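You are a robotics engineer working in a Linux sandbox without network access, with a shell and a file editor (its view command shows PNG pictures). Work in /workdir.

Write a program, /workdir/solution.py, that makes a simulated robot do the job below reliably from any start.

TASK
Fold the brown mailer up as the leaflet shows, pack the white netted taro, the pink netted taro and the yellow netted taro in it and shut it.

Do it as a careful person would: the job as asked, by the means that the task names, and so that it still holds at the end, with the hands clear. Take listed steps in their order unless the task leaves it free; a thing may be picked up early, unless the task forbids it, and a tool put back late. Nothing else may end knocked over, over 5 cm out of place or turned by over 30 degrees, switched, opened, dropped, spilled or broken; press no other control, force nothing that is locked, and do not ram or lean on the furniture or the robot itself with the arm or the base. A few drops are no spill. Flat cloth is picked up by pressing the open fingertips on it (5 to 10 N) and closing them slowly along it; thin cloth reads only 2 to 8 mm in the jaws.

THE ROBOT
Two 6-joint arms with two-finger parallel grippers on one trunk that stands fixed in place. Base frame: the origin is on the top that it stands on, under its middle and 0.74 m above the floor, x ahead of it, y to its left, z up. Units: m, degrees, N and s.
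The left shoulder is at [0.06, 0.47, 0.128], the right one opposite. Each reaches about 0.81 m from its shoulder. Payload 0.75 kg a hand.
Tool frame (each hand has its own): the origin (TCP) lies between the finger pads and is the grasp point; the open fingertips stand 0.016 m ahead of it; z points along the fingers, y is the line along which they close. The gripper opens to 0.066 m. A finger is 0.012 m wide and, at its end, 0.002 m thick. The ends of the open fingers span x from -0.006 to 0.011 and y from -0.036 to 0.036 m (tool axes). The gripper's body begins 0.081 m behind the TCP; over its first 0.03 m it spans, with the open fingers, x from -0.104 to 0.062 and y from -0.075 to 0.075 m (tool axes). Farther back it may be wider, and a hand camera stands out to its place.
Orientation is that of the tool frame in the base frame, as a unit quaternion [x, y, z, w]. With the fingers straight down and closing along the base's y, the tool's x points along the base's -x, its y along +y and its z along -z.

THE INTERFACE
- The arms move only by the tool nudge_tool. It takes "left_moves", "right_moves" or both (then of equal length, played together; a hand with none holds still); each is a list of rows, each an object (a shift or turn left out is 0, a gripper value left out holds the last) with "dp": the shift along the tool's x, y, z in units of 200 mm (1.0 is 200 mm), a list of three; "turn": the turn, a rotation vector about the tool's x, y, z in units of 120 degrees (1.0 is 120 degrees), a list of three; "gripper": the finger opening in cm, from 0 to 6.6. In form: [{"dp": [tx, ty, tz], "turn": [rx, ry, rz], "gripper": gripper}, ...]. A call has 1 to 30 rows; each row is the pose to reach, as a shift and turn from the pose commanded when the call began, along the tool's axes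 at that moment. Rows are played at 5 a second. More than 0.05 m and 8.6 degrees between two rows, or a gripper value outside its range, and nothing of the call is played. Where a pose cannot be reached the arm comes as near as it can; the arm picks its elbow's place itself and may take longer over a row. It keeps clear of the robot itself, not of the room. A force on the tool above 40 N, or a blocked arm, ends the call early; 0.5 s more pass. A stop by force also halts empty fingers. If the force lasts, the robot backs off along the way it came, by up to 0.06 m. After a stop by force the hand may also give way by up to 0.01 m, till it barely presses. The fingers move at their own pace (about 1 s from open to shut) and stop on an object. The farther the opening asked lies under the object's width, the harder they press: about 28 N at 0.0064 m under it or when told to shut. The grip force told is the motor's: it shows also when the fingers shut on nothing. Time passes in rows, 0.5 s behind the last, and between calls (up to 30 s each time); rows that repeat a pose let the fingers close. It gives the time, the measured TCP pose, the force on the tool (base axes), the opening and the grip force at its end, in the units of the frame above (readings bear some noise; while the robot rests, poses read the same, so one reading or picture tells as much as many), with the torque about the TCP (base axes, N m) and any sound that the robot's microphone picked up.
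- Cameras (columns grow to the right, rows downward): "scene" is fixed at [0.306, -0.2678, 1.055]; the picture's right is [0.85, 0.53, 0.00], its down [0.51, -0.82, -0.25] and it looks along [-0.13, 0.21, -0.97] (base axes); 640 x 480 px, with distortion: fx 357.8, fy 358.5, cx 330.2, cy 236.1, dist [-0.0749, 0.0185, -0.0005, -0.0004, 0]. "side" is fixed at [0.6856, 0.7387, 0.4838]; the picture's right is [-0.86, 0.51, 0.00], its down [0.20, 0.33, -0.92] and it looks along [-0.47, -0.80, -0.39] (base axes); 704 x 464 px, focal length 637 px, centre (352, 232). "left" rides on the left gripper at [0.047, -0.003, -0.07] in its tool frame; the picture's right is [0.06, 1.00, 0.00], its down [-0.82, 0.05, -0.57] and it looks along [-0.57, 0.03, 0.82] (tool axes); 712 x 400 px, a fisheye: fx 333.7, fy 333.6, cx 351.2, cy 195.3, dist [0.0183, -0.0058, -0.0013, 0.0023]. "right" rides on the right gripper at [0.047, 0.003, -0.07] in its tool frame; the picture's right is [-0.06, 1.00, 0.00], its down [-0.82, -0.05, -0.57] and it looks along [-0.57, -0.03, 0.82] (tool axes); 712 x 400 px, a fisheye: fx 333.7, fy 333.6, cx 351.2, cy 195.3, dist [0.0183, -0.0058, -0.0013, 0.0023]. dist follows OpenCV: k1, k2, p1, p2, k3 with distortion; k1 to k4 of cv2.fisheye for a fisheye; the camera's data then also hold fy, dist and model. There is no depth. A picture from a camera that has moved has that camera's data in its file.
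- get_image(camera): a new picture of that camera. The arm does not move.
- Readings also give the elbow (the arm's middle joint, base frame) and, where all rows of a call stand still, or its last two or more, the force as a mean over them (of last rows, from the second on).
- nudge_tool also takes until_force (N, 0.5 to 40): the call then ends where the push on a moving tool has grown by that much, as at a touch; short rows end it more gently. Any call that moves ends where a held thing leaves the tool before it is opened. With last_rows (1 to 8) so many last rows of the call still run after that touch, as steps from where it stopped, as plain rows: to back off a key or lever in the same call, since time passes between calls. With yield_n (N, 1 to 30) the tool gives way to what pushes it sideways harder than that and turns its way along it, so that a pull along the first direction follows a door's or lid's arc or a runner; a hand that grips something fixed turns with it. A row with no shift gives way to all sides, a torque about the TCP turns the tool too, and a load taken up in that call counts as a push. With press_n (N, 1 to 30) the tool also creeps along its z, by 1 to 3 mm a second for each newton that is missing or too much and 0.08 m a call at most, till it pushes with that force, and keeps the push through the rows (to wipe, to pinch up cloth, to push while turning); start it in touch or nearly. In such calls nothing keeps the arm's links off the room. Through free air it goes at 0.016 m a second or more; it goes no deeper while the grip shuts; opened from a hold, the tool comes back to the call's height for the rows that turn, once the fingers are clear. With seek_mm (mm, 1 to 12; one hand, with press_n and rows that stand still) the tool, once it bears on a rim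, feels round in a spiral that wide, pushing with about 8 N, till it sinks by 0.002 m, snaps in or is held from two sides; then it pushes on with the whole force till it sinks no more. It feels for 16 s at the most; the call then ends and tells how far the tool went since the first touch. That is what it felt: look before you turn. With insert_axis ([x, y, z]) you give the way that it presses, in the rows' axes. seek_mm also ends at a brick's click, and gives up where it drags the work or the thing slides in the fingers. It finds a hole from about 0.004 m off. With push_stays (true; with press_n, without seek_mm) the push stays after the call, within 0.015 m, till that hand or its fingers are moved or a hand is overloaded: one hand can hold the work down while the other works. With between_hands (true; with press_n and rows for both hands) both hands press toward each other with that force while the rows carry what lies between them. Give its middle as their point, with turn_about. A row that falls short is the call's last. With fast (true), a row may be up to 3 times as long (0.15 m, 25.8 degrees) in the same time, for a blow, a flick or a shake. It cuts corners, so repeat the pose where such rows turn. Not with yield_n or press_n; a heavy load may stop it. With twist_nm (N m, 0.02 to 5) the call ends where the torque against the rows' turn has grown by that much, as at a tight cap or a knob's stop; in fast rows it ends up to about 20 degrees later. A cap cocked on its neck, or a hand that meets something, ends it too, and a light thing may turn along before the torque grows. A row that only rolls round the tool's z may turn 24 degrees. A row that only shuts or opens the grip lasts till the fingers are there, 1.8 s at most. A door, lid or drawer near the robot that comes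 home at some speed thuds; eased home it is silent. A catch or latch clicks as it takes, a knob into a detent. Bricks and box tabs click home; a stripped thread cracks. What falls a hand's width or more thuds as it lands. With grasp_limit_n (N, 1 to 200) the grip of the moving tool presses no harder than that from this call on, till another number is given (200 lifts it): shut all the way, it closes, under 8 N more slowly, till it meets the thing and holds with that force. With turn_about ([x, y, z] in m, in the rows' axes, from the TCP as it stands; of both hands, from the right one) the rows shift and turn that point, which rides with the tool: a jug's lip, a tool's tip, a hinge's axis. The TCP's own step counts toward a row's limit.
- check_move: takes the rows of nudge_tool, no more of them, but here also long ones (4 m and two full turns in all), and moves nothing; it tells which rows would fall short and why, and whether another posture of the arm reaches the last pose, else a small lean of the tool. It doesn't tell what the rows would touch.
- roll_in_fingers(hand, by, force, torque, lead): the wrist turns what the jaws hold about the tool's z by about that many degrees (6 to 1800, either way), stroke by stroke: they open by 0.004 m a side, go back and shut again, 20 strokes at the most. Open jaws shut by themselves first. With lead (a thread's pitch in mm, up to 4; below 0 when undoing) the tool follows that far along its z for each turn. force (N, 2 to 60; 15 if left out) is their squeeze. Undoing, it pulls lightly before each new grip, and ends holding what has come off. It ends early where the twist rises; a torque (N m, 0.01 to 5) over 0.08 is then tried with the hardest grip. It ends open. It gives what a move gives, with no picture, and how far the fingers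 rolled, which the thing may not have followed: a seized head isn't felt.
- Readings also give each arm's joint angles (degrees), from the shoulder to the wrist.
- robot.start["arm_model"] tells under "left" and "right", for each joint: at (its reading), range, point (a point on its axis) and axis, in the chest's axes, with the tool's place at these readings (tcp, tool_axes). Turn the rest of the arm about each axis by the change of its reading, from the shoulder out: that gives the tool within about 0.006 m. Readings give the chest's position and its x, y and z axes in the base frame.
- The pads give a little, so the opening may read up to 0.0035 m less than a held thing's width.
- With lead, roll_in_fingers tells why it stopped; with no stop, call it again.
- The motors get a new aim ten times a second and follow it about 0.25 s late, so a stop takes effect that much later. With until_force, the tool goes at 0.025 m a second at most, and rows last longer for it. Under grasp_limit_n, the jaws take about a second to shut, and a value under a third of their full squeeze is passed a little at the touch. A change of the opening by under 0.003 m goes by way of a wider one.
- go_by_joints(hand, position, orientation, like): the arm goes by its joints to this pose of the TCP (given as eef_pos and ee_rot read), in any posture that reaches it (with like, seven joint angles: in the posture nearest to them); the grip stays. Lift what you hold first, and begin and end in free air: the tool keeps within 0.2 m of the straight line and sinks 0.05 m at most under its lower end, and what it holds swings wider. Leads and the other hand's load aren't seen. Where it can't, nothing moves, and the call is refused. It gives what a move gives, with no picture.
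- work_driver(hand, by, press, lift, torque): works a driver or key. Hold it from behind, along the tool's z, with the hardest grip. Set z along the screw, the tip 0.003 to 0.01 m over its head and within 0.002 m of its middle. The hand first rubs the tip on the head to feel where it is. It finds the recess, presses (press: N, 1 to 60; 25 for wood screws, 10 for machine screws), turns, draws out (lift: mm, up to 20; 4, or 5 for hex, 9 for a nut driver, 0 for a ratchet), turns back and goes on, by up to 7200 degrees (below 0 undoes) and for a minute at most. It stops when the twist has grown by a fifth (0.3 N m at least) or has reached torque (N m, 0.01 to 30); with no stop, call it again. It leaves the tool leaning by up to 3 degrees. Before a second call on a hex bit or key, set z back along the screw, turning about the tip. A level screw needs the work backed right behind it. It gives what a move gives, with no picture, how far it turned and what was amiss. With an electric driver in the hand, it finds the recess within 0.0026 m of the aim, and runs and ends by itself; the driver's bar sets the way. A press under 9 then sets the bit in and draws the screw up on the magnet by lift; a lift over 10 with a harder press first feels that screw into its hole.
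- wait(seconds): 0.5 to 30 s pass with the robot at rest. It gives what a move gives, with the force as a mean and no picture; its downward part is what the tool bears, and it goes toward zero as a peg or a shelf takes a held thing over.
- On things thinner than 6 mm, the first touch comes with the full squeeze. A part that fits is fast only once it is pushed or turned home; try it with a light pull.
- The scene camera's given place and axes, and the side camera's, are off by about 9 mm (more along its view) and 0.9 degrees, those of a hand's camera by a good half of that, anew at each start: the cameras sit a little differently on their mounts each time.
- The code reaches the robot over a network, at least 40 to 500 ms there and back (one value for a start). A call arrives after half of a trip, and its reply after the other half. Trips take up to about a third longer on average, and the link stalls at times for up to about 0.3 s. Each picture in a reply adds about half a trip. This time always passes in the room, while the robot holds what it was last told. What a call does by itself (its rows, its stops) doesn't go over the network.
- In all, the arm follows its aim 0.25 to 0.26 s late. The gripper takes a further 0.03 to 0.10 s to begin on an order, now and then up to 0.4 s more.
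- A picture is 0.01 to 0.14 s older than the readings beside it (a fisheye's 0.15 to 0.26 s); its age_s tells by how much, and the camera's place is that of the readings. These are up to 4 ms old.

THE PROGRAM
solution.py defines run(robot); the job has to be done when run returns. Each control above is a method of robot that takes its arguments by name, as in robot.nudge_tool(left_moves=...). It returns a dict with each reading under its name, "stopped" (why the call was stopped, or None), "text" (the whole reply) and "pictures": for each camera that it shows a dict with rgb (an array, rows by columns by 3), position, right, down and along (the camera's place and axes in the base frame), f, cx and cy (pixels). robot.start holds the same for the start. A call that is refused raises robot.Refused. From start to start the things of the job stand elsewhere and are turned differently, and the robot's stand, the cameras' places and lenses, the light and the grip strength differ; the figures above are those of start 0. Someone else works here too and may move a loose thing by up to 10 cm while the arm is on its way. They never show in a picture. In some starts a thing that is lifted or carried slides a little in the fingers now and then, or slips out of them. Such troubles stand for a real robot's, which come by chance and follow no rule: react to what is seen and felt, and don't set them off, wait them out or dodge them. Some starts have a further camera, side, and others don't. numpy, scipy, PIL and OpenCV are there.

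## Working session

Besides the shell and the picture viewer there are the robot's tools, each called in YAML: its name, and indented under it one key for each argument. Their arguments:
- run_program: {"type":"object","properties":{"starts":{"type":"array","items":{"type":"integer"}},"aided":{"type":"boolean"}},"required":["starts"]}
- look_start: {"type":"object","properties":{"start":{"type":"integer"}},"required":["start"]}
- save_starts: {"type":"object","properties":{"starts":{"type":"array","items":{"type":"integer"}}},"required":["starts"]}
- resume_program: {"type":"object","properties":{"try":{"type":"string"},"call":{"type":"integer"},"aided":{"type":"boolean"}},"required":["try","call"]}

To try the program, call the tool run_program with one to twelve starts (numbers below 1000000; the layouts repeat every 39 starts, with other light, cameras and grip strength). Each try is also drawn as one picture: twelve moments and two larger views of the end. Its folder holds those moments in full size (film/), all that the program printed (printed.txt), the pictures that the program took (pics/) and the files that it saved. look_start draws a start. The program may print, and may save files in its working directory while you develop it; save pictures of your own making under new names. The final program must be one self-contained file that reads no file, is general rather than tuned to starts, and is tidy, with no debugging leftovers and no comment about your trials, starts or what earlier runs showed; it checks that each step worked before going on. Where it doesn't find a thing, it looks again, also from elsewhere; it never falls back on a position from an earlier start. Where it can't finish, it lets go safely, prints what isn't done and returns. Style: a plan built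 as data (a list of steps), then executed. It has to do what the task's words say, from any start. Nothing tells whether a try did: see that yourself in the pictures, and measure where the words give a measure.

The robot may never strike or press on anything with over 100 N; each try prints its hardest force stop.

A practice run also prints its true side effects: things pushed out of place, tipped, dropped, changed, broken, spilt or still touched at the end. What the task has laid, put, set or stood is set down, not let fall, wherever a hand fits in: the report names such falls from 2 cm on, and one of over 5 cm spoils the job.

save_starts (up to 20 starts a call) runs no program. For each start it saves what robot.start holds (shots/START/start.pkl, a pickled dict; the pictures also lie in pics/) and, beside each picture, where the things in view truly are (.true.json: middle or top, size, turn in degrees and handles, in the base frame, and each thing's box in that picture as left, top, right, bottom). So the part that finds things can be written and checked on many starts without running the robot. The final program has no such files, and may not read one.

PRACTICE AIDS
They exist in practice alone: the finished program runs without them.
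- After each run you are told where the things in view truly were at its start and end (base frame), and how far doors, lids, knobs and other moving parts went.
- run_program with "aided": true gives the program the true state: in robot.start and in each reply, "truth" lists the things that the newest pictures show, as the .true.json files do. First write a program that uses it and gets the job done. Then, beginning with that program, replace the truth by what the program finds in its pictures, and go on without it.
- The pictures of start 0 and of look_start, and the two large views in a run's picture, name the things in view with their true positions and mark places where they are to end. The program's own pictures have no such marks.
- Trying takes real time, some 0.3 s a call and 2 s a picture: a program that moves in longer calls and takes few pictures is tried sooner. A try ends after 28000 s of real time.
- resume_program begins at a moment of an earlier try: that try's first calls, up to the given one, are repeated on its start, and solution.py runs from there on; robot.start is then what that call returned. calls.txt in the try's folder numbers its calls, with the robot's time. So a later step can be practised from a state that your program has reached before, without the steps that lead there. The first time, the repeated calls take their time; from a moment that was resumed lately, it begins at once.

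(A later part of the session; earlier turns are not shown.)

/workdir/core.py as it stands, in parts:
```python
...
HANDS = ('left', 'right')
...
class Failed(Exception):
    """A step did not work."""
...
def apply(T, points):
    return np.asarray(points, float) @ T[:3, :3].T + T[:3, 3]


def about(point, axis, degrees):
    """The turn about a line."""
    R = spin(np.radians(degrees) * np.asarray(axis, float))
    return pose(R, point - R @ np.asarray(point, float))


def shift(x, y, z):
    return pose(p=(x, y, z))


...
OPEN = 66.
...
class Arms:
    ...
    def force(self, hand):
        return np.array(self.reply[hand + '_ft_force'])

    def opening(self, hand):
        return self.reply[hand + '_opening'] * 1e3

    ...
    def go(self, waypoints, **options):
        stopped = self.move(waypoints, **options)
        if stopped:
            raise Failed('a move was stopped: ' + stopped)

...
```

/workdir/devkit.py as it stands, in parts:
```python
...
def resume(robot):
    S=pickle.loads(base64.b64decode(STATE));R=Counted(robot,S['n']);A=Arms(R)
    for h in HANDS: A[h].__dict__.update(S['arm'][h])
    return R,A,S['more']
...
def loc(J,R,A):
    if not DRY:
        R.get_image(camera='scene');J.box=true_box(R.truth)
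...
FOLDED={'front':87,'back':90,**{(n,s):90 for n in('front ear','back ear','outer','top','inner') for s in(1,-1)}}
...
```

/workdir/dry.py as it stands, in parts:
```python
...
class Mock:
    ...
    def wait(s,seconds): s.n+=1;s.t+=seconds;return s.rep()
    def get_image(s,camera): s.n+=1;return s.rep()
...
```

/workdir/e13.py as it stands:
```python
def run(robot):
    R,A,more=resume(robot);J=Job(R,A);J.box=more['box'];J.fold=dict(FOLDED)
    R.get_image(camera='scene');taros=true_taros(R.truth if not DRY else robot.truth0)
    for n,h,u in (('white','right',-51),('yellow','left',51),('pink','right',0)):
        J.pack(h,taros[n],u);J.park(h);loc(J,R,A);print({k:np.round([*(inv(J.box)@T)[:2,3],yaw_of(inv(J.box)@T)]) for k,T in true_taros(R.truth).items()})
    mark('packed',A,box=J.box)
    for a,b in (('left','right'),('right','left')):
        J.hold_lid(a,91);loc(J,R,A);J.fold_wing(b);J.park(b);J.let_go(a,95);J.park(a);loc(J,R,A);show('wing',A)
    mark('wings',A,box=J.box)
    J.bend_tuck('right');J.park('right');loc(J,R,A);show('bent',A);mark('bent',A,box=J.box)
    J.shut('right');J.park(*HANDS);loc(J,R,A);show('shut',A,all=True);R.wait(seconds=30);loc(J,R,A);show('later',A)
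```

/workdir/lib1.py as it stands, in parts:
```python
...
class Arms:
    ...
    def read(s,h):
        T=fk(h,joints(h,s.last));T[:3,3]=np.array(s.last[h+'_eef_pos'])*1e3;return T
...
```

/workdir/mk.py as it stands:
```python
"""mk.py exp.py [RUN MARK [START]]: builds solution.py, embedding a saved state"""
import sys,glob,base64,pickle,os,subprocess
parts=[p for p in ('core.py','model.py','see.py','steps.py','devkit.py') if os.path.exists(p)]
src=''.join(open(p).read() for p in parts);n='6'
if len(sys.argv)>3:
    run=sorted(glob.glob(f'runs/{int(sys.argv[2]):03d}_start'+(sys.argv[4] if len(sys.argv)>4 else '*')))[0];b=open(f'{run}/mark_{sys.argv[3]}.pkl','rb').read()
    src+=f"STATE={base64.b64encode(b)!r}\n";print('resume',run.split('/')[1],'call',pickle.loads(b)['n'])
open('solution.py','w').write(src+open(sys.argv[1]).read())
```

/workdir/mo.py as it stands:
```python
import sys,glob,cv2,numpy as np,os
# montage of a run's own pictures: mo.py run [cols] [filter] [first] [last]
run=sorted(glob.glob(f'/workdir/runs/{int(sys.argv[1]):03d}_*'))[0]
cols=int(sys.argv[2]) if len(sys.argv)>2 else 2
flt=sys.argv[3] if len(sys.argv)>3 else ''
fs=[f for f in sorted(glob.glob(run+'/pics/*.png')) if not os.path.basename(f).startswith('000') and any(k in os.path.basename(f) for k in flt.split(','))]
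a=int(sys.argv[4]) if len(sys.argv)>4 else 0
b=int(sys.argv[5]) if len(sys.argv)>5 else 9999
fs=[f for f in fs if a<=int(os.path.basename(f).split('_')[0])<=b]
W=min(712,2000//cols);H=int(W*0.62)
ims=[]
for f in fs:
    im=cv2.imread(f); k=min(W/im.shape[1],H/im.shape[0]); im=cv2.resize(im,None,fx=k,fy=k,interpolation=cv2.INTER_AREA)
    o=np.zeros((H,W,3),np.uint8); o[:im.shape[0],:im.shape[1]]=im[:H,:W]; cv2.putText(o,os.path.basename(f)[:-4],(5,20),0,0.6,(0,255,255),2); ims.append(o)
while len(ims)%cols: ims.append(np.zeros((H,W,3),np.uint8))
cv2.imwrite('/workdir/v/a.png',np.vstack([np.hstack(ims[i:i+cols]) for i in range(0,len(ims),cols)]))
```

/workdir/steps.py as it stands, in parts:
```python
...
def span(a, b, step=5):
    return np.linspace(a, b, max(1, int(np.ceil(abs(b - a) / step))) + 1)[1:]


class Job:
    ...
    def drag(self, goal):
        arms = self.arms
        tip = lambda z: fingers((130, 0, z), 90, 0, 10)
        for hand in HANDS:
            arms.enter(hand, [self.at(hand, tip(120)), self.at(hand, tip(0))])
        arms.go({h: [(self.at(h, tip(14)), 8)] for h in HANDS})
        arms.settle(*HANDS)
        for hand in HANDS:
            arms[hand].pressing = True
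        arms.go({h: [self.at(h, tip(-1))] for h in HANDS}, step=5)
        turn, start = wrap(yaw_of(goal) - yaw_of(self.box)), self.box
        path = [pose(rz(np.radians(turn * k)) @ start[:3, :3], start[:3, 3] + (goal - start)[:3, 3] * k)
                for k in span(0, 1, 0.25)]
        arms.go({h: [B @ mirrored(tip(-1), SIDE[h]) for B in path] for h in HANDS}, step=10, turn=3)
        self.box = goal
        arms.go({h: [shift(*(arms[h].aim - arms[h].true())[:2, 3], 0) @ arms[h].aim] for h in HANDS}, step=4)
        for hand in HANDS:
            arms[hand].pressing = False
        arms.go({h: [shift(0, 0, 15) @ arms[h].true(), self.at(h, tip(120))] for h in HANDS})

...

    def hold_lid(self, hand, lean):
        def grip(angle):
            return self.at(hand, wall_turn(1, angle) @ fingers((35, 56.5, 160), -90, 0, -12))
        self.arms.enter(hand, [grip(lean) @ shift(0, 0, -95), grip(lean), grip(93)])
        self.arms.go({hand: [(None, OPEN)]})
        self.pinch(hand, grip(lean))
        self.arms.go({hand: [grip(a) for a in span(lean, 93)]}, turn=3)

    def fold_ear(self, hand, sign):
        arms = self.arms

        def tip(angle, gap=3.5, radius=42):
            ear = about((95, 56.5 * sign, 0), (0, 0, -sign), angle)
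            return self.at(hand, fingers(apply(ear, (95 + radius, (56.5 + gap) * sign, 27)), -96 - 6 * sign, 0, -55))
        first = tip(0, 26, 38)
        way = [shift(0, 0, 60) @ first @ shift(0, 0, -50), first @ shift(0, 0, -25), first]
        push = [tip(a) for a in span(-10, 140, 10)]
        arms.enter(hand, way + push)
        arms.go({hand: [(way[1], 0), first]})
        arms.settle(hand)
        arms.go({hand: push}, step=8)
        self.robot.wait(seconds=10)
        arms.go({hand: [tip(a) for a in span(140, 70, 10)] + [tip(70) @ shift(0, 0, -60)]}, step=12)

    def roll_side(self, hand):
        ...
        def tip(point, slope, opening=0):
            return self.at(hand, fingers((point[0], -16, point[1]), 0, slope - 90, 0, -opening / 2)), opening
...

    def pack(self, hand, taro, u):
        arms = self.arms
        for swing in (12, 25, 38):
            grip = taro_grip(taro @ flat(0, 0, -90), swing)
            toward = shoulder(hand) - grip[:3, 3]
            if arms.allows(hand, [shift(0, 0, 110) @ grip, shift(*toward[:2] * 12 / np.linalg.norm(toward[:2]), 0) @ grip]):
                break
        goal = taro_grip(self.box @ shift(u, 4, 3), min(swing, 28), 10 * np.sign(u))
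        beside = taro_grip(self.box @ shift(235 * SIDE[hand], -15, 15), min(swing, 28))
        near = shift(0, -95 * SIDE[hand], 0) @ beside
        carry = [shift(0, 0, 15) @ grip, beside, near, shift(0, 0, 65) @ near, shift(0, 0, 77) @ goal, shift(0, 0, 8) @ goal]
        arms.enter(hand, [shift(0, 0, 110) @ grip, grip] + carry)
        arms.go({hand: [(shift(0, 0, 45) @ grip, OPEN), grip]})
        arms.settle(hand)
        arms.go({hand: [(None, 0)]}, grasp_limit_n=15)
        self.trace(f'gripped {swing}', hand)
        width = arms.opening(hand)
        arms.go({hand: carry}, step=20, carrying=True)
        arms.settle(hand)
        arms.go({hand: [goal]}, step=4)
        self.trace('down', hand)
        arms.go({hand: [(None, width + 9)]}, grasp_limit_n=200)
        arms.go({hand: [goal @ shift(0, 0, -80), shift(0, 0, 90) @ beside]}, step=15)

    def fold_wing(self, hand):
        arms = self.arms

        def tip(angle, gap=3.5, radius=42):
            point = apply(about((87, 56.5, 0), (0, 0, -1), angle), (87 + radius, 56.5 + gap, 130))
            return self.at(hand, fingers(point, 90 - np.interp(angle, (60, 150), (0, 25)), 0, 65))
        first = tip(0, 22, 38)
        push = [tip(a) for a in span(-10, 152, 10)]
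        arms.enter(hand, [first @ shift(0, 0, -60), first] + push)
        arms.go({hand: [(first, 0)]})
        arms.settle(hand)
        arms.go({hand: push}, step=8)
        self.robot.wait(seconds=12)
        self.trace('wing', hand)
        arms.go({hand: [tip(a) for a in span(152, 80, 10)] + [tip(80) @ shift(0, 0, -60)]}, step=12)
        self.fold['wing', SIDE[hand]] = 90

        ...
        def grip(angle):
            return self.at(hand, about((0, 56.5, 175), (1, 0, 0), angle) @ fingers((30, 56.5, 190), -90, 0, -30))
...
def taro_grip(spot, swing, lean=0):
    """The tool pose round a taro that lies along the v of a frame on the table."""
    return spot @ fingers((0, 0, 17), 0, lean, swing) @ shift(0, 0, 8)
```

resume_program:
  try: "029_start6"
  call: 267
  aided: true

```text
start 6: the program ran to its end; ended at 571 s after 45 calls; force stops 1, the hardest at 63 N; side effects: none; picture: runs/034_start6/film.png
truly, at the start (base frame, m): brown mailer middle [0.242, -0.009, 0.002], turned 87.0 degrees; white netted taro middle [0.17, -0.352, 0.017], turned 163.0 degrees; brown mailer inside top [0.238, -0.009, 0.003], turned 87.0 degrees; pink netted taro middle [0.031, -0.23, 0.017], turned 146.0 degrees; yellow netted taro middle [0.046, 0.275, 0.018], turned 176.0 degrees; brown mailer front wall middle [0.329, -0.014, 0.002], turned to 0.0 degrees (shut 90.0, open 0.0); brown mailer left front ear middle [0.321, -0.134, 0.002], turned to -0.0 degrees (shut 90.0, open 0.0); brown mailer right front ear middle [0.335, 0.105, 0.002], turned to -0.0 degrees (shut 90.0, open 0.0); brown mailer back wall middle [0.154, -0.004, 0.002], turned to -0.0 degrees (shut 90.0, open 0.0); brown mailer left outer wall middle [0.234, -0.139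, 0.002], turned to -0.0 degrees (shut 90.0, open 0.0); brown mailer right outer wall middle [0.249, 0.12, 0.002], turned to -0.0 degrees (shut 90.0, open 0.0); brown mailer left wall top middle [0.232, -0.174, 0.002], turned to 0.0 degrees (shut 90.0, open 0.0); brown mailer right wall top middle [0.251, 0.155, 0.002], turned to 0.0 degrees (shut 90.0, open 0.0); brown mailer left back ear middle [0.148, -0.124, 0.002], turned to 0.0 degrees (shut 90.0, open 0.0); brown mailer right back ear middle [0.162, 0.115, 0.002], turned to 0.0 degrees (shut 90.0, open 0.0); brown mailer left inner wall middle [0.23, -0.208, 0.002], turned to 0.0 degrees (shut 90.0, open 0.0)
truly, at the end (base frame, m): brown mailer middle [0.264, 0.001, 0.002], turned 91.0 degrees; white netted taro middle [0.162, -0.38, 0.017], turned 168.0 degrees; brown mailer inside top [0.26, 0.001, 0.003], turned 91.0 degrees; pink netted taro middle [0.031, -0.23, 0.017], turned 146.0 degrees; yellow netted taro middle [0.046, 0.275, 0.018], turned 176.0 degrees; brown mailer left lid wing middle [0.211, -0.11, 0.12], turned to -1.3 degrees (shut 90.0, open 0.0); brown mailer right lid wing middle [0.208, 0.11, 0.12], turned to -0.5 degrees (shut 90.0, open 0.0); brown mailer left wall top middle [0.266, -0.094, 0.065], turned to 87.3 degrees (shut 90.0, open 0.0); brown mailer left back ear middle [0.235, -0.095, 0.031], turned to 89.5 degrees (shut 90.0, open 0.0); brown mailer left outer wall middle [0.266, -0.097, 0.033], turned to 89.6 degrees (shut 90.0, open 0.0); brown mailer right wall top middle [0.263, 0.096, 0.065], turned to 87.8 degrees (shut 90.0, open 0.0); brown mailer left inner wall middle [0.266, -0.09, 0.034], turned to 92.0 degrees (shut 90.0, open 0.0); brown mailer left front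 ear middle [0.299, -0.093, 0.033], turned to 89.5 degrees (shut 90.0, open 0.0); brown mailer right outer wall middle [0.263, 0.1, 0.033], turned to 89.6 degrees (shut 90.0, open 0.0); brown mailer right inner wall middle [0.263, 0.092, 0.034], turned to 91.5 degrees (shut 90.0, open 0.0); brown mailer tuck flap middle [0.213, 0.0, 0.202], turned to 0.3 degrees (shut 90.0, open 0.0)
truly, parts that move: brown mailer front wall turns from 90 (shut) to 0 (open) degrees: 0 at the start, 0 to 0 on the way, 0 at the end; brown mailer left front ear turns from 90 (shut) to 0 (open) degrees: -0 at the start, -0 to 89.5 on the way, 89.5 at the end; brown mailer right front ear turns from 90 (shut) to 0 (open) degrees: -0 at the start, -0 to 89.5 on the way, 89.5 at the end; brown mailer back wall turns from 90 (shut) to 0 (open) degrees: -0 at the start, -0 to -0 on the way, -0 at the end; brown mailer left outer wall turns from 90 (shut) to 0 (open) degrees: -0 at the start, -0 to 89.6 on the way, 89.6 at the end; brown mailer right outer wall turns from 90 (shut) to 0 (open) degrees: -0 at the start, -0 to 89.6 on the way, 89.6 at the end; brown mailer left wall top turns from 90 (shut) to 0 (open) degrees: 0 at the start, 0 to 87.3 on the way, 87.3 at the end; brown mailer right wall top turns from 90 (shut) to 0 (open) degrees: 0 at the start, 0 to 87.8 on the way, 87.8 at the end
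12 [True, True, False, False, False, False, False]
60 None [-1.  2.  0.] [0. 0. 3.] [ 32. -26.  54.  13.  72.  47.]
40 None [-1.  1.  1.] [0.  0.7 1.9] [ 33. -23.  56.  13.  67.  46.]
20 None [0. 3. 7.] [-1.8  0.3 27.5] [ 32. -21.  58.  15.  63.  45.]
10 stopped in row 1 (right hand): the force on the tool passed its limit at 63 N (the readings are from after the stop); the commanded pose is now the measured one [ 1.  6. 16.] [-0.4  0.8  0. ] [ 32. -21.  58.  15.  62.  44.]
clock: 551.9
left_eef_pos: [0.2968, 0.3345, 0.2149]
left_ee_rot: [-0.012, 1.0, -0.01, -0.01]
left_ft_force: [0.8, -0.4, 0.1]
left_wrist_torque: [0.0, -0.03, 0.0]
left_opening: 0.0
left_gripper_force: 24.9
left_joint angles: [28.7, -16.0, 0.0, 109.5, 1.5, 86.9, 29.9]
left_elbow: [0.0384, 0.4811, 0.4322]
right_eef_pos: [0.1684, -0.3463, 0.0552]
right_ee_rot: [0.177, 0.974, 0.037, -0.134]
right_ft_force: [-0.4, 0.8, 0.0]
right_wrist_torque: [0.06, 0.0, -0.13]
right_opening: 0.0002
right_gripper_force: 0.1
right_joint angles: [32.3, -20.9, 0.0, 148.3, 15.4, 62.0, 44.4]
right_elbow: [0.0187, -0.495
25 [True, True, True, False, False, False, False]
60 None [-2.  1.  2.] [0.8 0.9 2.7] [ 23. -17.  51.  20.  80.  35.]
40 None [ 1. -0.  1.] [0.5 1.5 2.9] [ 23. -14.  53.  20.  74.  33.]
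20 None [0. 1. 2.] [0.8 0.8 5.7] [ 23. -11.  55.  21.  69.  32.]
10 None [-1. -1. -1.] [0.4 1.4 3.2] [23. -9. 56. 21. 66. 30.]
0 None [ 0. -1. -1.] [ 0.5 -0.2  2.2] [23. -7. 56. 22. 64. 30.]
38 [True, True, True, True, False, False, False]
60 None [-1. -1.  1.] [0.9 0.1 2.2] [17. -8. 48. 24. 86. 27.]
40 None [ 1.  0. -0.] [2.1 0.5 2. ] [17. -4. 49. 25. 81. 24.]
20 None [1. 1. 1.] [ 0.6 -0.2  2.2] [17. -1. 50. 25. 77. 23.]
10 None [-1.  1.  0.] [ 1.1 -0.8  2.5] [17.  1. 51. 25. 75. 22.]
0 None [ 1.  0. -1.] [0.6 0.4 2.7] [17.  3. 51. 26. 72. 22.]
```

```bash
cd /workdir; python - <<'EOF'
s=open('steps.py').read()
s=s.replace("""        arms = self.arms
        for swing in (12, 25, 38):""","""        arms = self.arms
        arms.go({hand: [(None, OPEN)]})
        for swing in (12, 25, 38):""").replace("* 12 / np.linalg","* 18 / np.linalg")
open('steps.py','w').write(s)
EOF
python mk.py e13.py 29 folded; python dry.py 6
```

```text
resume 029_start6 call 267
dry ok 374 calls 764 s!! call 352: body meets {('right', 'tuck')}
!! call 366: body meets {('right', 'tuck')}
```

resume_program:
  try: "029_start6"
  call: 267
  aided: true

```text
start 6: the program crashed; ended at 774 s after 132 calls; force stops 0; side effects: taro box flap is still touched; picture: runs/035_start6/film.png
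truly, at the start (base frame, m): brown mailer middle [0.242, -0.009, 0.002], turned 87.0 degrees; white netted taro middle [0.17, -0.352, 0.017], turned 163.0 degrees; brown mailer inside top [0.238, -0.009, 0.003], turned 87.0 degrees; pink netted taro middle [0.031, -0.23, 0.017], turned 146.0 degrees; yellow netted taro middle [0.046, 0.275, 0.018], turned 176.0 degrees; brown mailer front wall middle [0.329, -0.014, 0.002], turned to 0.0 degrees (shut 90.0, open 0.0); brown mailer left front ear middle [0.321, -0.134, 0.002], turned to -0.0 degrees (shut 90.0, open 0.0); brown mailer right front ear middle [0.335, 0.105, 0.002], turned to -0.0 degrees (shut 90.0, open 0.0); brown mailer back wall middle [0.154, -0.004, 0.002], turned to -0.0 degrees (shut 90.0, open 0.0); brown mailer left outer wall middle [0.234, -0.139, 0.002], turned to -0.0 degrees (shut 90.0, open 0.0); brown mailer right outer wall middle [0.249, 0.12, 0.002], turned to -0.0 degrees (shut 90.0, open 0.0); brown mailer left wall top middle [0.232, -0.174, 0.002], turned to 0.0 degrees (shut 90.0, open 0.0); brown mailer right wall top middle [0.251, 0.155, 0.002], turned to 0.0 degrees (shut 90.0, open 0.0); brown mailer left back ear middle [0.148, -0.124, 0.002], turned to 0.0 degrees (shut 90.0, open 0.0); brown mailer right back ear middle [0.162, 0.115, 0.002], turned to 0.0 degrees (shut 90.0, open 0.0); brown mailer left inner wall middle [0.23, -0.208, 0.002], turned to 0.0 degrees (shut 90.0, open 0.0)
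truly, at the end (base frame, m): brown mailer middle [0.271, -0.003, 0.002], turned 92.0 degrees; white netted taro middle [0.275, -0.062, 0.02], turned 174.0 degrees; brown mailer inside top [0.267, -0.003, 0.003], turned 92.0 degrees; yellow netted taro middle [0.269, 0.062, 0.021], turned -173.0 degrees; brown mailer tuck flap middle [0.305, -0.002, 0.137], turned to 86.5 degrees (shut 90.0, open 0.0); brown mailer lid middle [0.249, -0.004, 0.109], turned to 35.6 degrees (shut 90.0, open 0.0); brown mailer left lid wing middle [0.257, -0.113, 0.106], turned to 12.8 degrees (shut 90.0, open 0.0); brown mailer left wall top middle [0.274, -0.098, 0.065], turned to 89.6 degrees (shut 90.0, open 0.0); brown mailer front wall middle [0.329, -0.001, 0.033], turned to 86.4 degrees (shut 90.0, open 0.0); brown mailer right lid wing middle [0.25, 0.106, 0.106], turned to 13.1 degrees (shut 90.0, open 0.0); brown mailer right wall top middle [0.268, 0.092, 0.065], turned to 90.1 degrees (shut 90.0, open 0.0); brown mailer back wall middle [0.215, -0.005, 0.033], turned to 91.2 degrees (shut 90.0, open 0.0); brown mailer left inner wall middle [0.274, -0.095, 0.034], turned to 89.7 degrees (shut 90.0, open 0.0); brown mailer left front ear middle [0.307, -0.097, 0.033], turned to 89.5 degrees (shut 90.0, open 0.0); brown mailer left outer wall middle [0.274, -0.102, 0.033], turned to 89.6 degrees (shut 90.0, open 0.0); brown mailer right inner wall middle [0.268, 0.088, 0.034], turned to 89.3 degrees (shut 90.0, open 0.0)
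truly, parts that move: brown mailer front wall turns from 90 (shut) to 0 (open) degrees: 0 at the start, 0 to 86.5 on the way, 86.4 at the end; brown mailer left front ear turns from 90 (shut) to 0 (open) degrees: -0 at the start, -0 to 89.5 on the way, 89.5 at the end; brown mailer right front ear turns from 90 (shut) to 0 (open) degrees: -0 at the start, -0 to 89.5 on the way, 89.5 at the end; brown mailer back wall turns from 90 (shut) to 0 (open) degrees: -0 at the start, -0 to 91.2 on the way, 91.2 at the end; brown mailer left outer wall turns from 90 (shut) to 0 (open) degrees: -0 at the start, -0 to 89.6 on the way, 89.6 at the end; brown mailer right outer wall turns from 90 (shut) to 0 (open) degrees: -0 at the start, -0 to 89.6 on the way, 89.6 at the end; brown mailer left wall top turns from 90 (shut) to 0 (open) degrees: 0 at the start, 0 to 89.6 on the way, 89.6 at the end; brown mailer right wall top turns from 90 (shut) to 0 (open) degrees: 0 at the start, 0 to 90.1 on the way, 90.1 at the end
7 2.4) F(-2 -0 6) g40
{'white': array([-53.,  -5.,  81.]), 'pink': array([-231.,  231.,   57.]), 'yellow': array([274., 228.,  87.])}
[gripped 12 #298] box=[268 -5 2 y89 t0] RBe=89.5 | l (272 228 11) e(-1.9 -1.9 1.8) F(-3 -0 -0) g54
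[down #305] | l (51 4 15) e(-0.9 -1.4 2.5) F(-0 -0 5) g41
{'white': array([-57.,   1.,  83.]), 'pink': array([-232.,  240.,   56.]), 'yellow': array([63.,  7., 93.])}
[gripped 12 #317] box=[270 3 2 y90 t0] | r (-231 241 8) e(-0.0 0.2 -1.4) F(-3 0 0) g43
[down #324] | r (2 4 19) e(1.7 -1.9 6.7) F(-1 1 2) g38
{'white': array([-57.,   1.,  83.]), 'pink': array([ 2., -5., 86.]), 'yellow': array([63.,  7., 93.])}
[wing #346] box=[300 28 2 y94 t0] Lw=44.8 lid=2.5 | r (-68 16 125) e(-16.5 -17.4 -5.3) F(-35 6 8) g0
[wing #352] box=[279 2 2 y90 t0] Lw=24.2
[wing #370] box=[311 -24 2 y86 t0] Rw=45.9 | l (69 14 124) e(17.9 -19.5 -6.3) F(32 5 7) g0
[wing #376] box=[291 -3 2 y90 t0] Rw=24.9
[tuck #385] box=[266 -1 2 y89 t0] lid=11.2 tuck=85.1 | r (-27 41 172) e(3.1 -0.5 -0.4) F(2 -2 3) g2
[bent #390] box=[269 -4 2 y91 t0]
[over #397] box=[270 -3 2 y92 t0] B=91.2 Li=89.9 Lt=89.5 Lw=17.3 Ri=89.3 Rt=90.0 Rw=17.7 lid=32.7 tuck=88.4 | r (-3 -13 136) e(6.8 4.1 9.5) F(-6 6 6) g54
Traceback (most recent call last):
  File "solution.py", line 686, in run
    J.shut('right');J.park(*HANDS);loc(J,R,A);show('shut',A,all=True);R.wait(seconds=30);loc(J,R,A);show('later',A)
    ~~~~~~^^^^^^^^^
  File "solution.py", line 588, in shut
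    arms.enter(holder, away[::-1] + [stop])
    ~~~~~~~~~~^^^^^^^^^^^^^^^^^^^^^^^^^^^^^
  File "solution.py", line 294, in enter
    return self.go({hand: poses[:1]}, step=38, turn=6.5)
           ~~~~~~~^^^^^^^^^^^^^^^^^^^^^^^^^^^^^^^^^^^^^^
  File "solution.py", line 254, in go
    stopped = self.move(waypoints, **options)
  File "solution.py", line 239, in move
    self.reply = self.robot.nudge_tool(**moves, **options)
                 ~~~~~~~~~~~~~~~~~~~~~^^^^^^^^^^^^^^^^^^^^
  File "solution.py", line 622, in g
    s.n+=1;o=f(**kw);s.last=o
             ~^^^^^^
Refused: row 1 steps farther than a row can; nothing moved
```

```bash
cd /workdir; head -12 runs/035_start6/printed.txt | cut -c1-250; python mo.py 35 4 scene 335 400
```

```text
[gripped 38 #279] box=[264 1 2 y91 t0] LBe=89.5 LFe=89.5 Li=92.0 Lo=89.6 Lt=87.3 Lw=-1.3 RFe=89.5 Ri=91.5 Ro=89.6 Rt=87.8 | r (-349 105 11) e(1.4 0.4 0.5) F(-1 0 -4) g44
[down #285] box=[265 0 2 y90 t0] B=90.4 F=86.5 lid=1.2 | r (-52 8 15) e(0.4 0.7 2.4) F(-2 -0 6) g40
{'white': array([-53.,  -5.,  81.]), 'pink': array([-231.,  231.,   57.]), 'yellow': array([274., 228.,  87.])}
[gripped 12 #298] box=[268 -5 2 y89 t0] RBe=89.5 | l (272 228 11) e(-1.9 -1.9 1.8) F(-3 -0 -0) g54
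[down #305] | l (51 4 15) e(-0.9 -1.4 2.5) F(-0 -0 5) g41
{'white': array([-57.,   1.,  83.]), 'pink': array([-232.,  240.,   56.]), 'yellow': array([63.,  7., 93.])}
[gripped 12 #317] box=[270 3 2 y90 t0] | r (-231 241 8) e(-0.0 0.2 -1.4) F(-3 0 0) g43
[down #324] | r (2 4 19) e(1.7 -1.9 6.7) F(-1 1 2) g38
{'white': array([-57.,   1.,  83.]), 'pink': array([ 2., -5., 86.]), 'yellow': array([63.,  7., 93.])}
[wing #346] box=[300 28 2 y94 t0] Lw=44.8 lid=2.5 | r (-68 16 125) e(-16.5 -17.4 -5.3) F(-35 6 8) g0
[wing #352] box=[279 2 2 y90 t0] Lw=24.2
[wing #370] box=[311 -24 2 y86 t0] Rw=45.9 | l (69 14 124) e(17.9 -19.5 -6.3) F(32 5 7) g0
```

View /workdir/runs/035_start6/film.png

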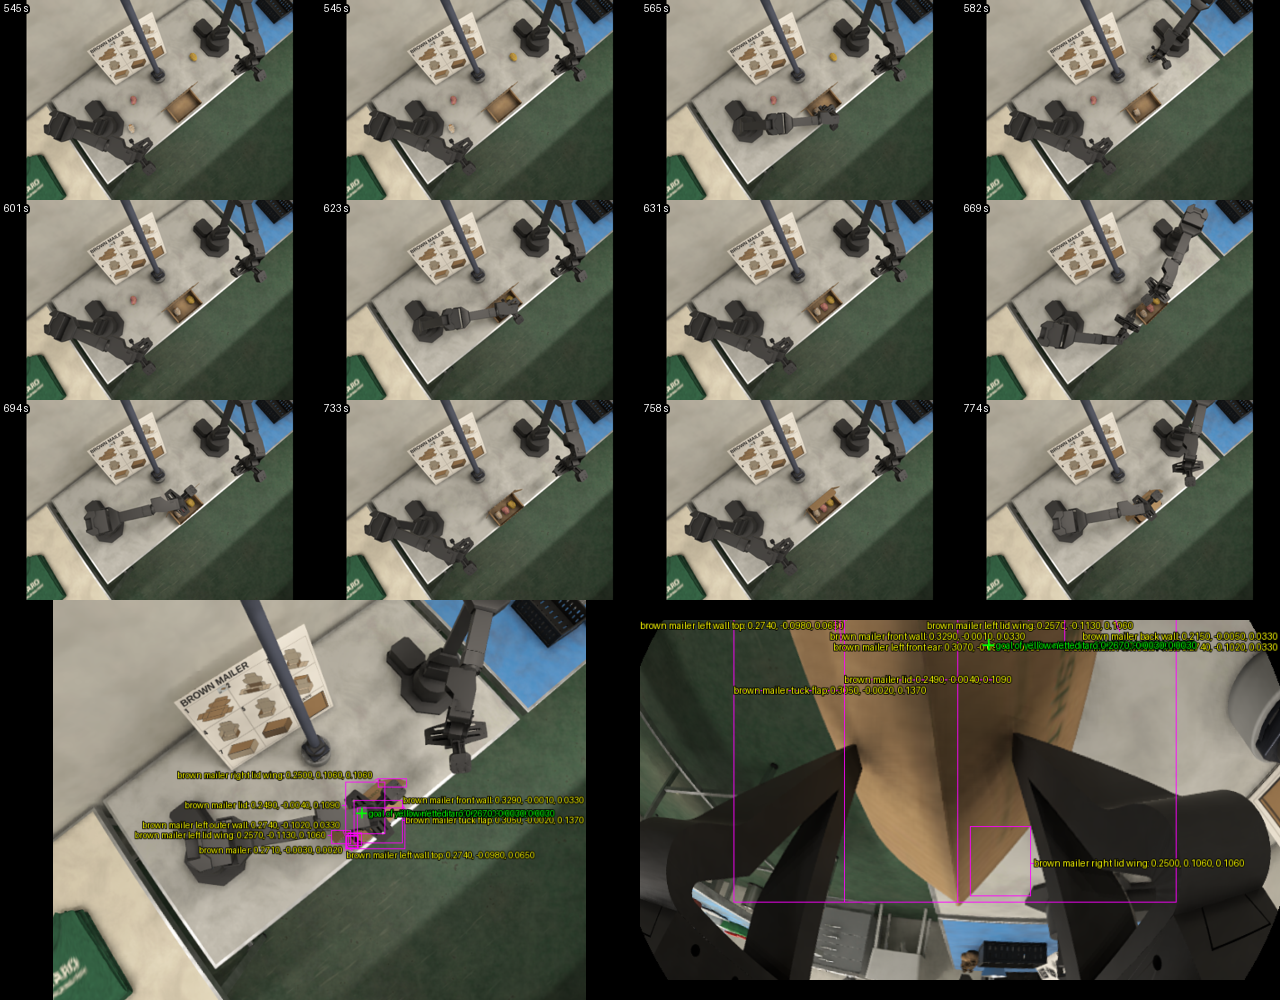

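```bash
cd /workdir; ls runs/035_start6/pics | tr '\n' ' '; python - <<'EOF'
import cv2,numpy as np,glob
fs=sorted(glob.glob('/workdir/runs/035_start6/pics/*scene.png'))
ims=[]
for f in fs[-10:-2]:
    im=cv2.imread(f)[150:380,270:520];im=cv2.resize(im,None,fx=2,fy=2,interpolation=cv2.INTER_CUBIC);cv2.putText(im,f[-13:-4],(5,20),0,0.6,(0,255,255),2);ims.append(im)
cv2.imwrite('/workdir/v/a.png',np.vstack([np.hstack(ims[:4]),np.hstack(ims[4:])]))
EOF
```

```text
319_scene.json 319_scene.png 320_scene.json 320_scene.png 331_scene.json 331_scene.png 337_scene.json 337_scene.png 341_scene.json 341_scene.png 350_scene.json 350_scene.png 357_scene.json 357_scene.png 361_scene.json 361_scene.png 369_scene.json 369_scene.png 376_scene.json 376_scene.png 380_scene.json 380_scene.png 390_scene.json 390_scene.png 398_scene.json 398_scene.png 404_scene.json 404_scene.png 414_scene.json 414_scene.png 422_scene.json 422_scene.png 428_scene.json 428_scene.png 437_scene.json 437_scene.png 442_scene.json 442_scene.png 449_scene.json 449_scene.png 
```

View /workdir/v/a.png

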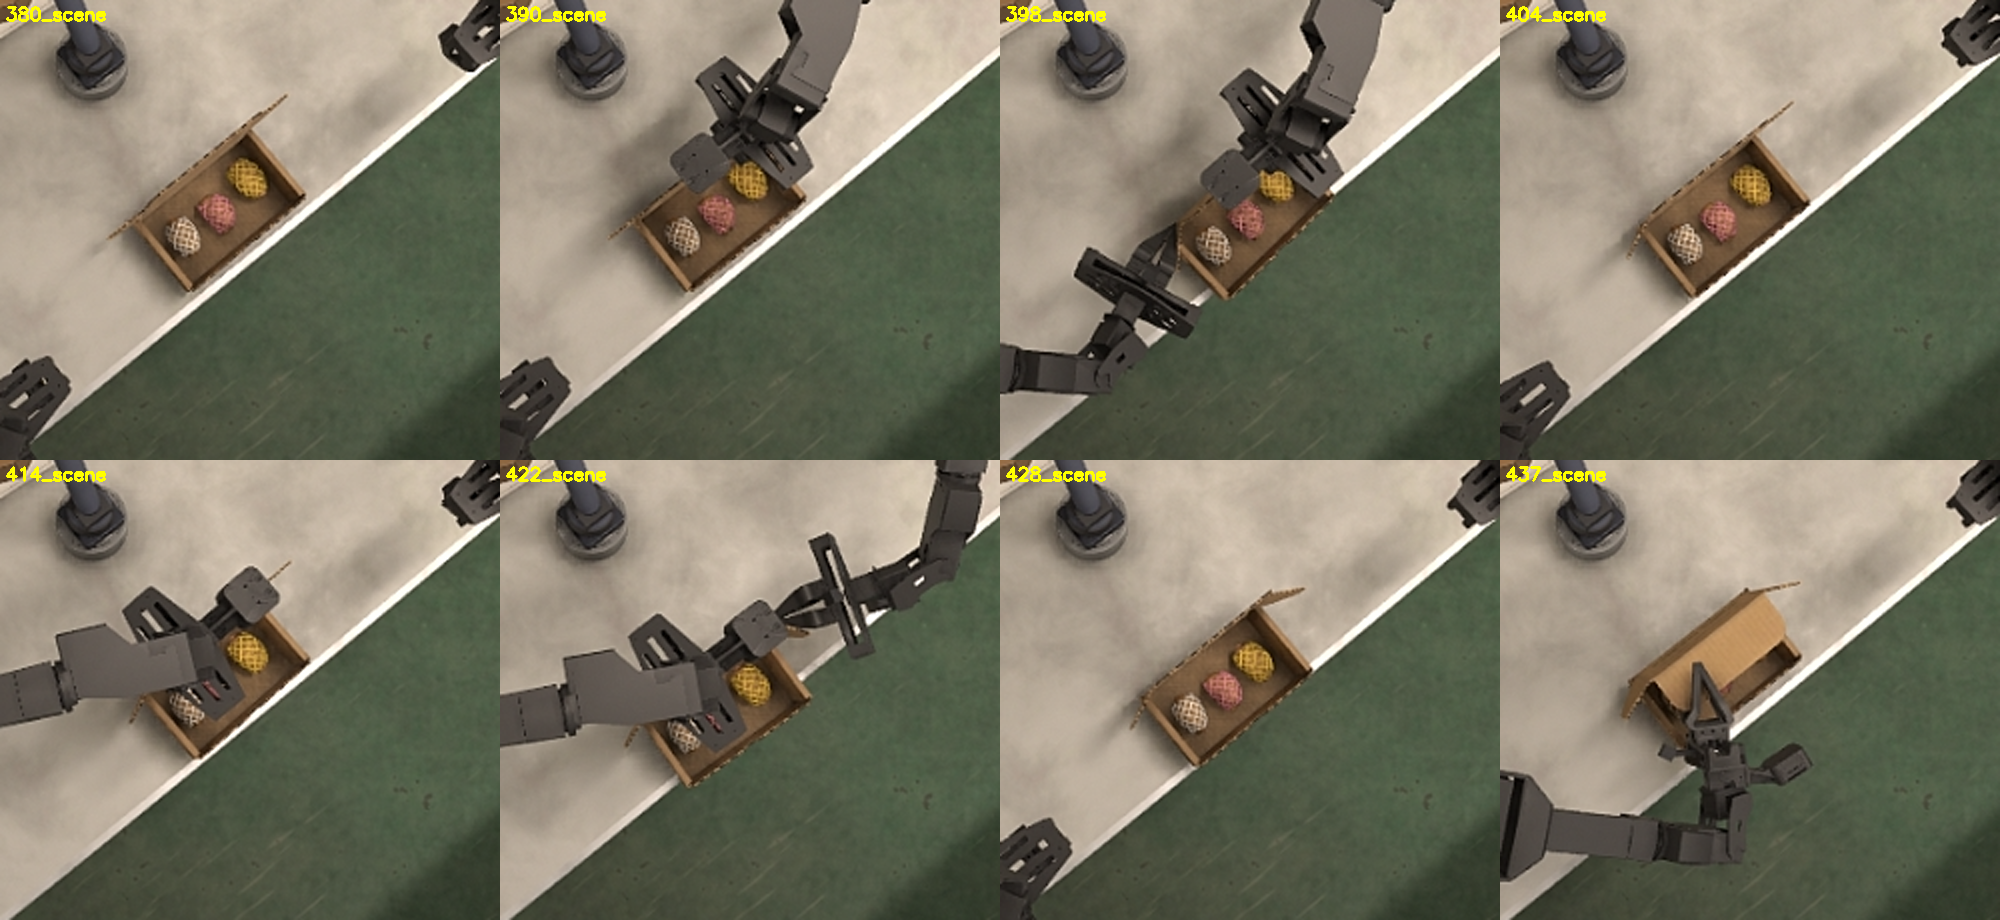

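```bash
cd /workdir; sed -i 's/step=38, turn=6.5/step=32, turn=6/' core.py; python - <<'EOF'
s=open('/workdir/steps.py').read()
s=s.replace("""        arms.go({hand: push}, step=8)
        self.robot.wait(seconds=12)
        self.trace('wing', hand)
""","""        for k in range(0, len(push), 2):
            arms.go({hand: push[k:k + 2]}, step=8)
            self.trace(f'wing{k}', *HANDS)
            self.robot.get_image(camera='side')
            if np.linalg.norm(arms.force(hand)) > 15: raise Failed('hard')
        self.robot.wait(seconds=12)
""")
open('/workdir/steps.py','w').write(s)
EOF
cat > e15.py <<'EOF'
def run(robot):
    R,A,more=resume(robot);J=Job(R,A);J.box=more['box'];J.fold=dict(FOLDED)
    for a,b in (('right','left'),):
        J.hold_lid(a,91);loc(J,R,A)
        try: J.fold_wing(b)
        except Failed as e: print(e)
EOF
python mk.py e15.py 35 packed; python dry.py 6
```

```text
resume 035_start6 call 328
dry ok 365 calls 669 s
```

resume_program:
  try: "035_start6"
  call: 328
  aided: true

```text
start 6: the program ran to its end; ended at 683 s after 44 calls; force stops 0; side effects: taro box lid is still touched; picture: runs/036_start6/film.png
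truly, at the start (base frame, m): brown mailer middle [0.242, -0.009, 0.002], turned 87.0 degrees; white netted taro middle [0.17, -0.352, 0.017], turned 163.0 degrees; brown mailer inside top [0.238, -0.009, 0.003], turned 87.0 degrees; pink netted taro middle [0.031, -0.23, 0.017], turned 146.0 degrees; yellow netted taro middle [0.046, 0.275, 0.018], turned 176.0 degrees; brown mailer front wall middle [0.329, -0.014, 0.002], turned to 0.0 degrees (shut 90.0, open 0.0); brown mailer left front ear middle [0.321, -0.134, 0.002], turned to -0.0 degrees (shut 90.0, open 0.0); brown mailer right front ear middle [0.335, 0.105, 0.002], turned to -0.0 degrees (shut 90.0, open 0.0); brown mailer back wall middle [0.154, -0.004, 0.002], turned to -0.0 degrees (shut 90.0, open 0.0); brown mailer left outer wall middle [0.234, -0.139, 0.002], turned to -0.0 degrees (shut 90.0, open 0.0); brown mailer right outer wall middle [0.249, 0.12, 0.002], turned to -0.0 degrees (shut 90.0, open 0.0); brown mailer left wall top middle [0.232, -0.174, 0.002], turned to 0.0 degrees (shut 90.0, open 0.0); brown mailer right wall top middle [0.251, 0.155, 0.002], turned to 0.0 degrees (shut 90.0, open 0.0); brown mailer left back ear middle [0.148, -0.124, 0.002], turned to 0.0 degrees (shut 90.0, open 0.0); brown mailer right back ear middle [0.162, 0.115, 0.002], turned to 0.0 degrees (shut 90.0, open 0.0); brown mailer left inner wall middle [0.23, -0.208, 0.002], turned to 0.0 degrees (shut 90.0, open 0.0)
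truly, at the end (base frame, m): brown mailer middle [0.276, 0.003, 0.002], turned 92.0 degrees; white netted taro middle [0.277, -0.053, 0.02], turned 174.0 degrees; brown mailer inside top [0.272, 0.003, 0.003], turned 92.0 degrees; pink netted taro middle [0.282, 0.006, 0.02], turned 179.0 degrees; yellow netted taro middle [0.272, 0.056, 0.021], turned -173.0 degrees; brown mailer tuck flap middle [0.225, 0.001, 0.202], turned to 0.2 degrees (shut 90.0, open 0.0); brown mailer lid middle [0.222, 0.001, 0.119], turned to 1.5 degrees (shut 90.0, open 0.0); brown mailer right lid wing middle [0.242, 0.085, 0.119], turned to 100.2 degrees (shut 90.0, open 0.0); brown mailer left lid wing middle [0.224, -0.109, 0.12], turned to -1.3 degrees (shut 90.0, open 0.0); brown mailer right wall top middle [0.273, 0.098, 0.065], turned to 87.8 degrees (shut 90.0, open 0.0); brown mailer left wall top middle [0.279, -0.092, 0.065], turned to 87.3 degrees (shut 90.0, open 0.0); brown mailer right outer wall middle [0.273, 0.101, 0.033], turned to 89.6 degrees (shut 90.0, open 0.0); brown mailer back wall middle [0.22, 0.001, 0.033], turned to 90.5 degrees (shut 90.0, open 0.0); brown mailer right inner wall middle [0.273, 0.094, 0.034], turned to 91.5 degrees (shut 90.0, open 0.0); brown mailer left back ear middle [0.247, -0.093, 0.031], turned to 89.5 degrees (shut 90.0, open 0.0); brown mailer left inner wall middle [0.278, -0.089, 0.034], turned to 92.0 degrees (shut 90.0, open 0.0)
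truly, parts that move: brown mailer front wall turns from 90 (shut) to 0 (open) degrees: 0 at the start, 0 to 86.5 on the way, 86.4 at the end; brown mailer left front ear turns from 90 (shut) to 0 (open) degrees: -0 at the start, -0 to 89.5 on the way, 89.5 at the end; brown mailer right front ear turns from 90 (shut) to 0 (open) degrees: -0 at the start, -0 to 89.5 on the way, 89.5 at the end; brown mailer back wall turns from 90 (shut) to 0 (open) degrees: -0 at the start, -0 to 90.5 on the way, 90.5 at the end; brown mailer left outer wall turns from 90 (shut) to 0 (open) degrees: -0 at the start, -0 to 89.6 on the way, 89.6 at the end; brown mailer right outer wall turns from 90 (shut) to 0 (open) degrees: -0 at the start, -0 to 89.6 on the way, 89.6 at the end; brown mailer left wall top turns from 90 (shut) to 0 (open) degrees: 0 at the start, 0 to 87.3 on the way, 87.3 at the end; brown mailer right wall top turns from 90 (shut) to 0 (open) degrees: 0 at the start, 0 to 87.8 on the way, 87.8 at the end
[wing0 #345] box=[273 3 2 y92 t0] B=90.4 LBe=89.5 Lt=87.3 Lw=-1.3 RBe=89.5 RFe=89.5 Ri=91.5 Ro=89.6 Rt=87.8 Rw=4.7 lid=1.8 | l (130 55 130) e(1.2 1.7 -0.0) F(2 5 -0) g0 | r (-34 51 161) e(0.1 0.4 1.0) F(-3 3 -2) g2
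[wing2 #348] box=[277 1 2 y91 t0] Rw=15.8 | l (127 39 129) e(0.9 -1.3 -0.9) F(5 5 0) g0 | r (-35 47 161) e(-1.4 -3.5 0.9) F(-5 2 -0) g2
[wing4 #351] box=[279 -1 2 y90 t0] Rw=23.9 | l (119 29 129) e(0.6 0.9 -1.2) F(5 6 -2) g0 | r (-36 46 161) e(-2.3 -4.9 1.0) F(-5 2 0) g2
[wing6 #354] box=[283 -2 2 y89 t0] Rw=39.6 | l (106 22 130) e(-0.7 2.5 -0.1) F(6 7 -0) g0 | r (-37 43 161) e(-3.2 -7.7 0.9) F(-5 -0 1) g2
[wing8 #357] box=[284 -3 2 y89 t0] Rw=72.1 | l (94 15 129) e(0.3 -0.3 -0.6) F(5 6 1) g0 | r (-38 42 161) e(-3.6 -8.6 0.9) F(-6 -0 -0) g2
[wing10 #360] Rw=103.8 | l (82 12 130) e(1.9 -3.3 -0.4) F(6 4 0) g0 | r (-38 42 161) e(-3.6 -8.8 0.9) F(-5 1 0) g2
[wing12 #363] box=[284 -2 2 y90 t0] F=86.4 Rw=133.5 lid=1.0 | l (68 14 130) e(0.8 -5.6 0.5) F(6 4 0) g0 | r (-38 42 161) e(-3.7 -8.7 0.9) F(-4 1 -0) g2
[wing14 #366] box=[276 2 2 y92 t0] Rw=153.6 | l (55 26 131) e(-0.5 -1.7 0.7) F(3 2 -1) g0 | r (-35 48 161) e(-1.3 -2.9 1.2) F(-3 2 -0) g2
[wing16 #369] Rw=165.0 | l (51 34 130) e(-0.3 0.1 -0.4) F(4 2 1) g0 | r (-35 48 161) e(-1.2 -2.7 1.2) F(-3 2 0) g2
```

```bash
cd /workdir; python - <<'EOF'
s=open('/workdir/steps.py').read()
a=s.index("        for k in range(0, len(push), 2):");b=s.index("        arms.go({hand: [tip(a) for a in span(152, 80")
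s=s[:a]+"""        arms.go({hand: push[:7]}, step=4)
        self.trace('wing60', *HANDS)
        arms.go({hand: push[7:]}, step=6)
        self.robot.wait(seconds=12)
        self.trace('wing', *HANDS)
"""+s[b:]
s=s.replace("""        def tip(angle, gap=3.5, radius=42):
            point = apply(about((87, 56.5, 0), (0, 0, -1), angle), (87 + radius, 56.5 + gap, 130))""","""        def tip(angle, gap=3.5):
            radius = np.interp(angle, (0, 50, 100, 150), (42, 54, 46, 42))
            point = apply(about((87, 56.5, 0), (0, 0, -1), angle), (87 + radius, 56.5 + gap, 130))""")
s=s.replace("first = tip(0, 22, 38)","first = tip(0, 22)")
s=s.replace("def hold_lid(self, hand, lean):","def hold_lid(self, hand, lean, to=93):").replace("[grip(lean) @ shift(0, 0, -95), grip(lean), grip(93)]","[grip(lean) @ shift(0, 0, -95), grip(lean), grip(to)]").replace("span(lean, 93)","span(lean, to)")
s=s.replace("def pack(self, hand, taro, u):","def pack(self, hand, taro, u, v):").replace("goal = taro_grip(self.box @ shift(u, 4, 3), min(swing, 28), 10 * np.sign(u))","goal = taro_grip(self.box @ shift(u, v, 3), 25, 9 * np.sign(u))").replace("min(swing, 28))","25)").replace("for swing in (12, 25, 38):","for swing in (22, 30, 40):")
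s=s.replace("""        self.trace(f'gripped {swing}', hand)
        width = arms.opening(hand)
""","""        arms.reply = self.robot.wait(seconds=1.5)
        self.trace(f'gripped {swing}', hand)
        width = arms.opening(hand)
""").replace("width + 9","width + 8")
open('/workdir/steps.py','w').write(s)
s=open('/workdir/e13.py').read()
s=s.replace("for n,h,u in (('white','right',-51),('yellow','left',51),('pink','right',0)):","for n,h,u,v in (('white','right',-45,-6),('yellow','left',45,-6),('pink','right',0,19)):").replace("taros[n],u)","taros[n],u,v)").replace("J.hold_lid(a,91)","J.hold_lid(a,91,88)")
open('/workdir/e13.py','w').write(s)
EOF
python mk.py e13.py 29 folded; python dry.py 6
```

```text
resume 029_start6 call 267
dry ok 381 calls 784 s!! call 359: body meets {('right', 'tuck')}
!! call 373: body meets {('right', 'tuck')}
```

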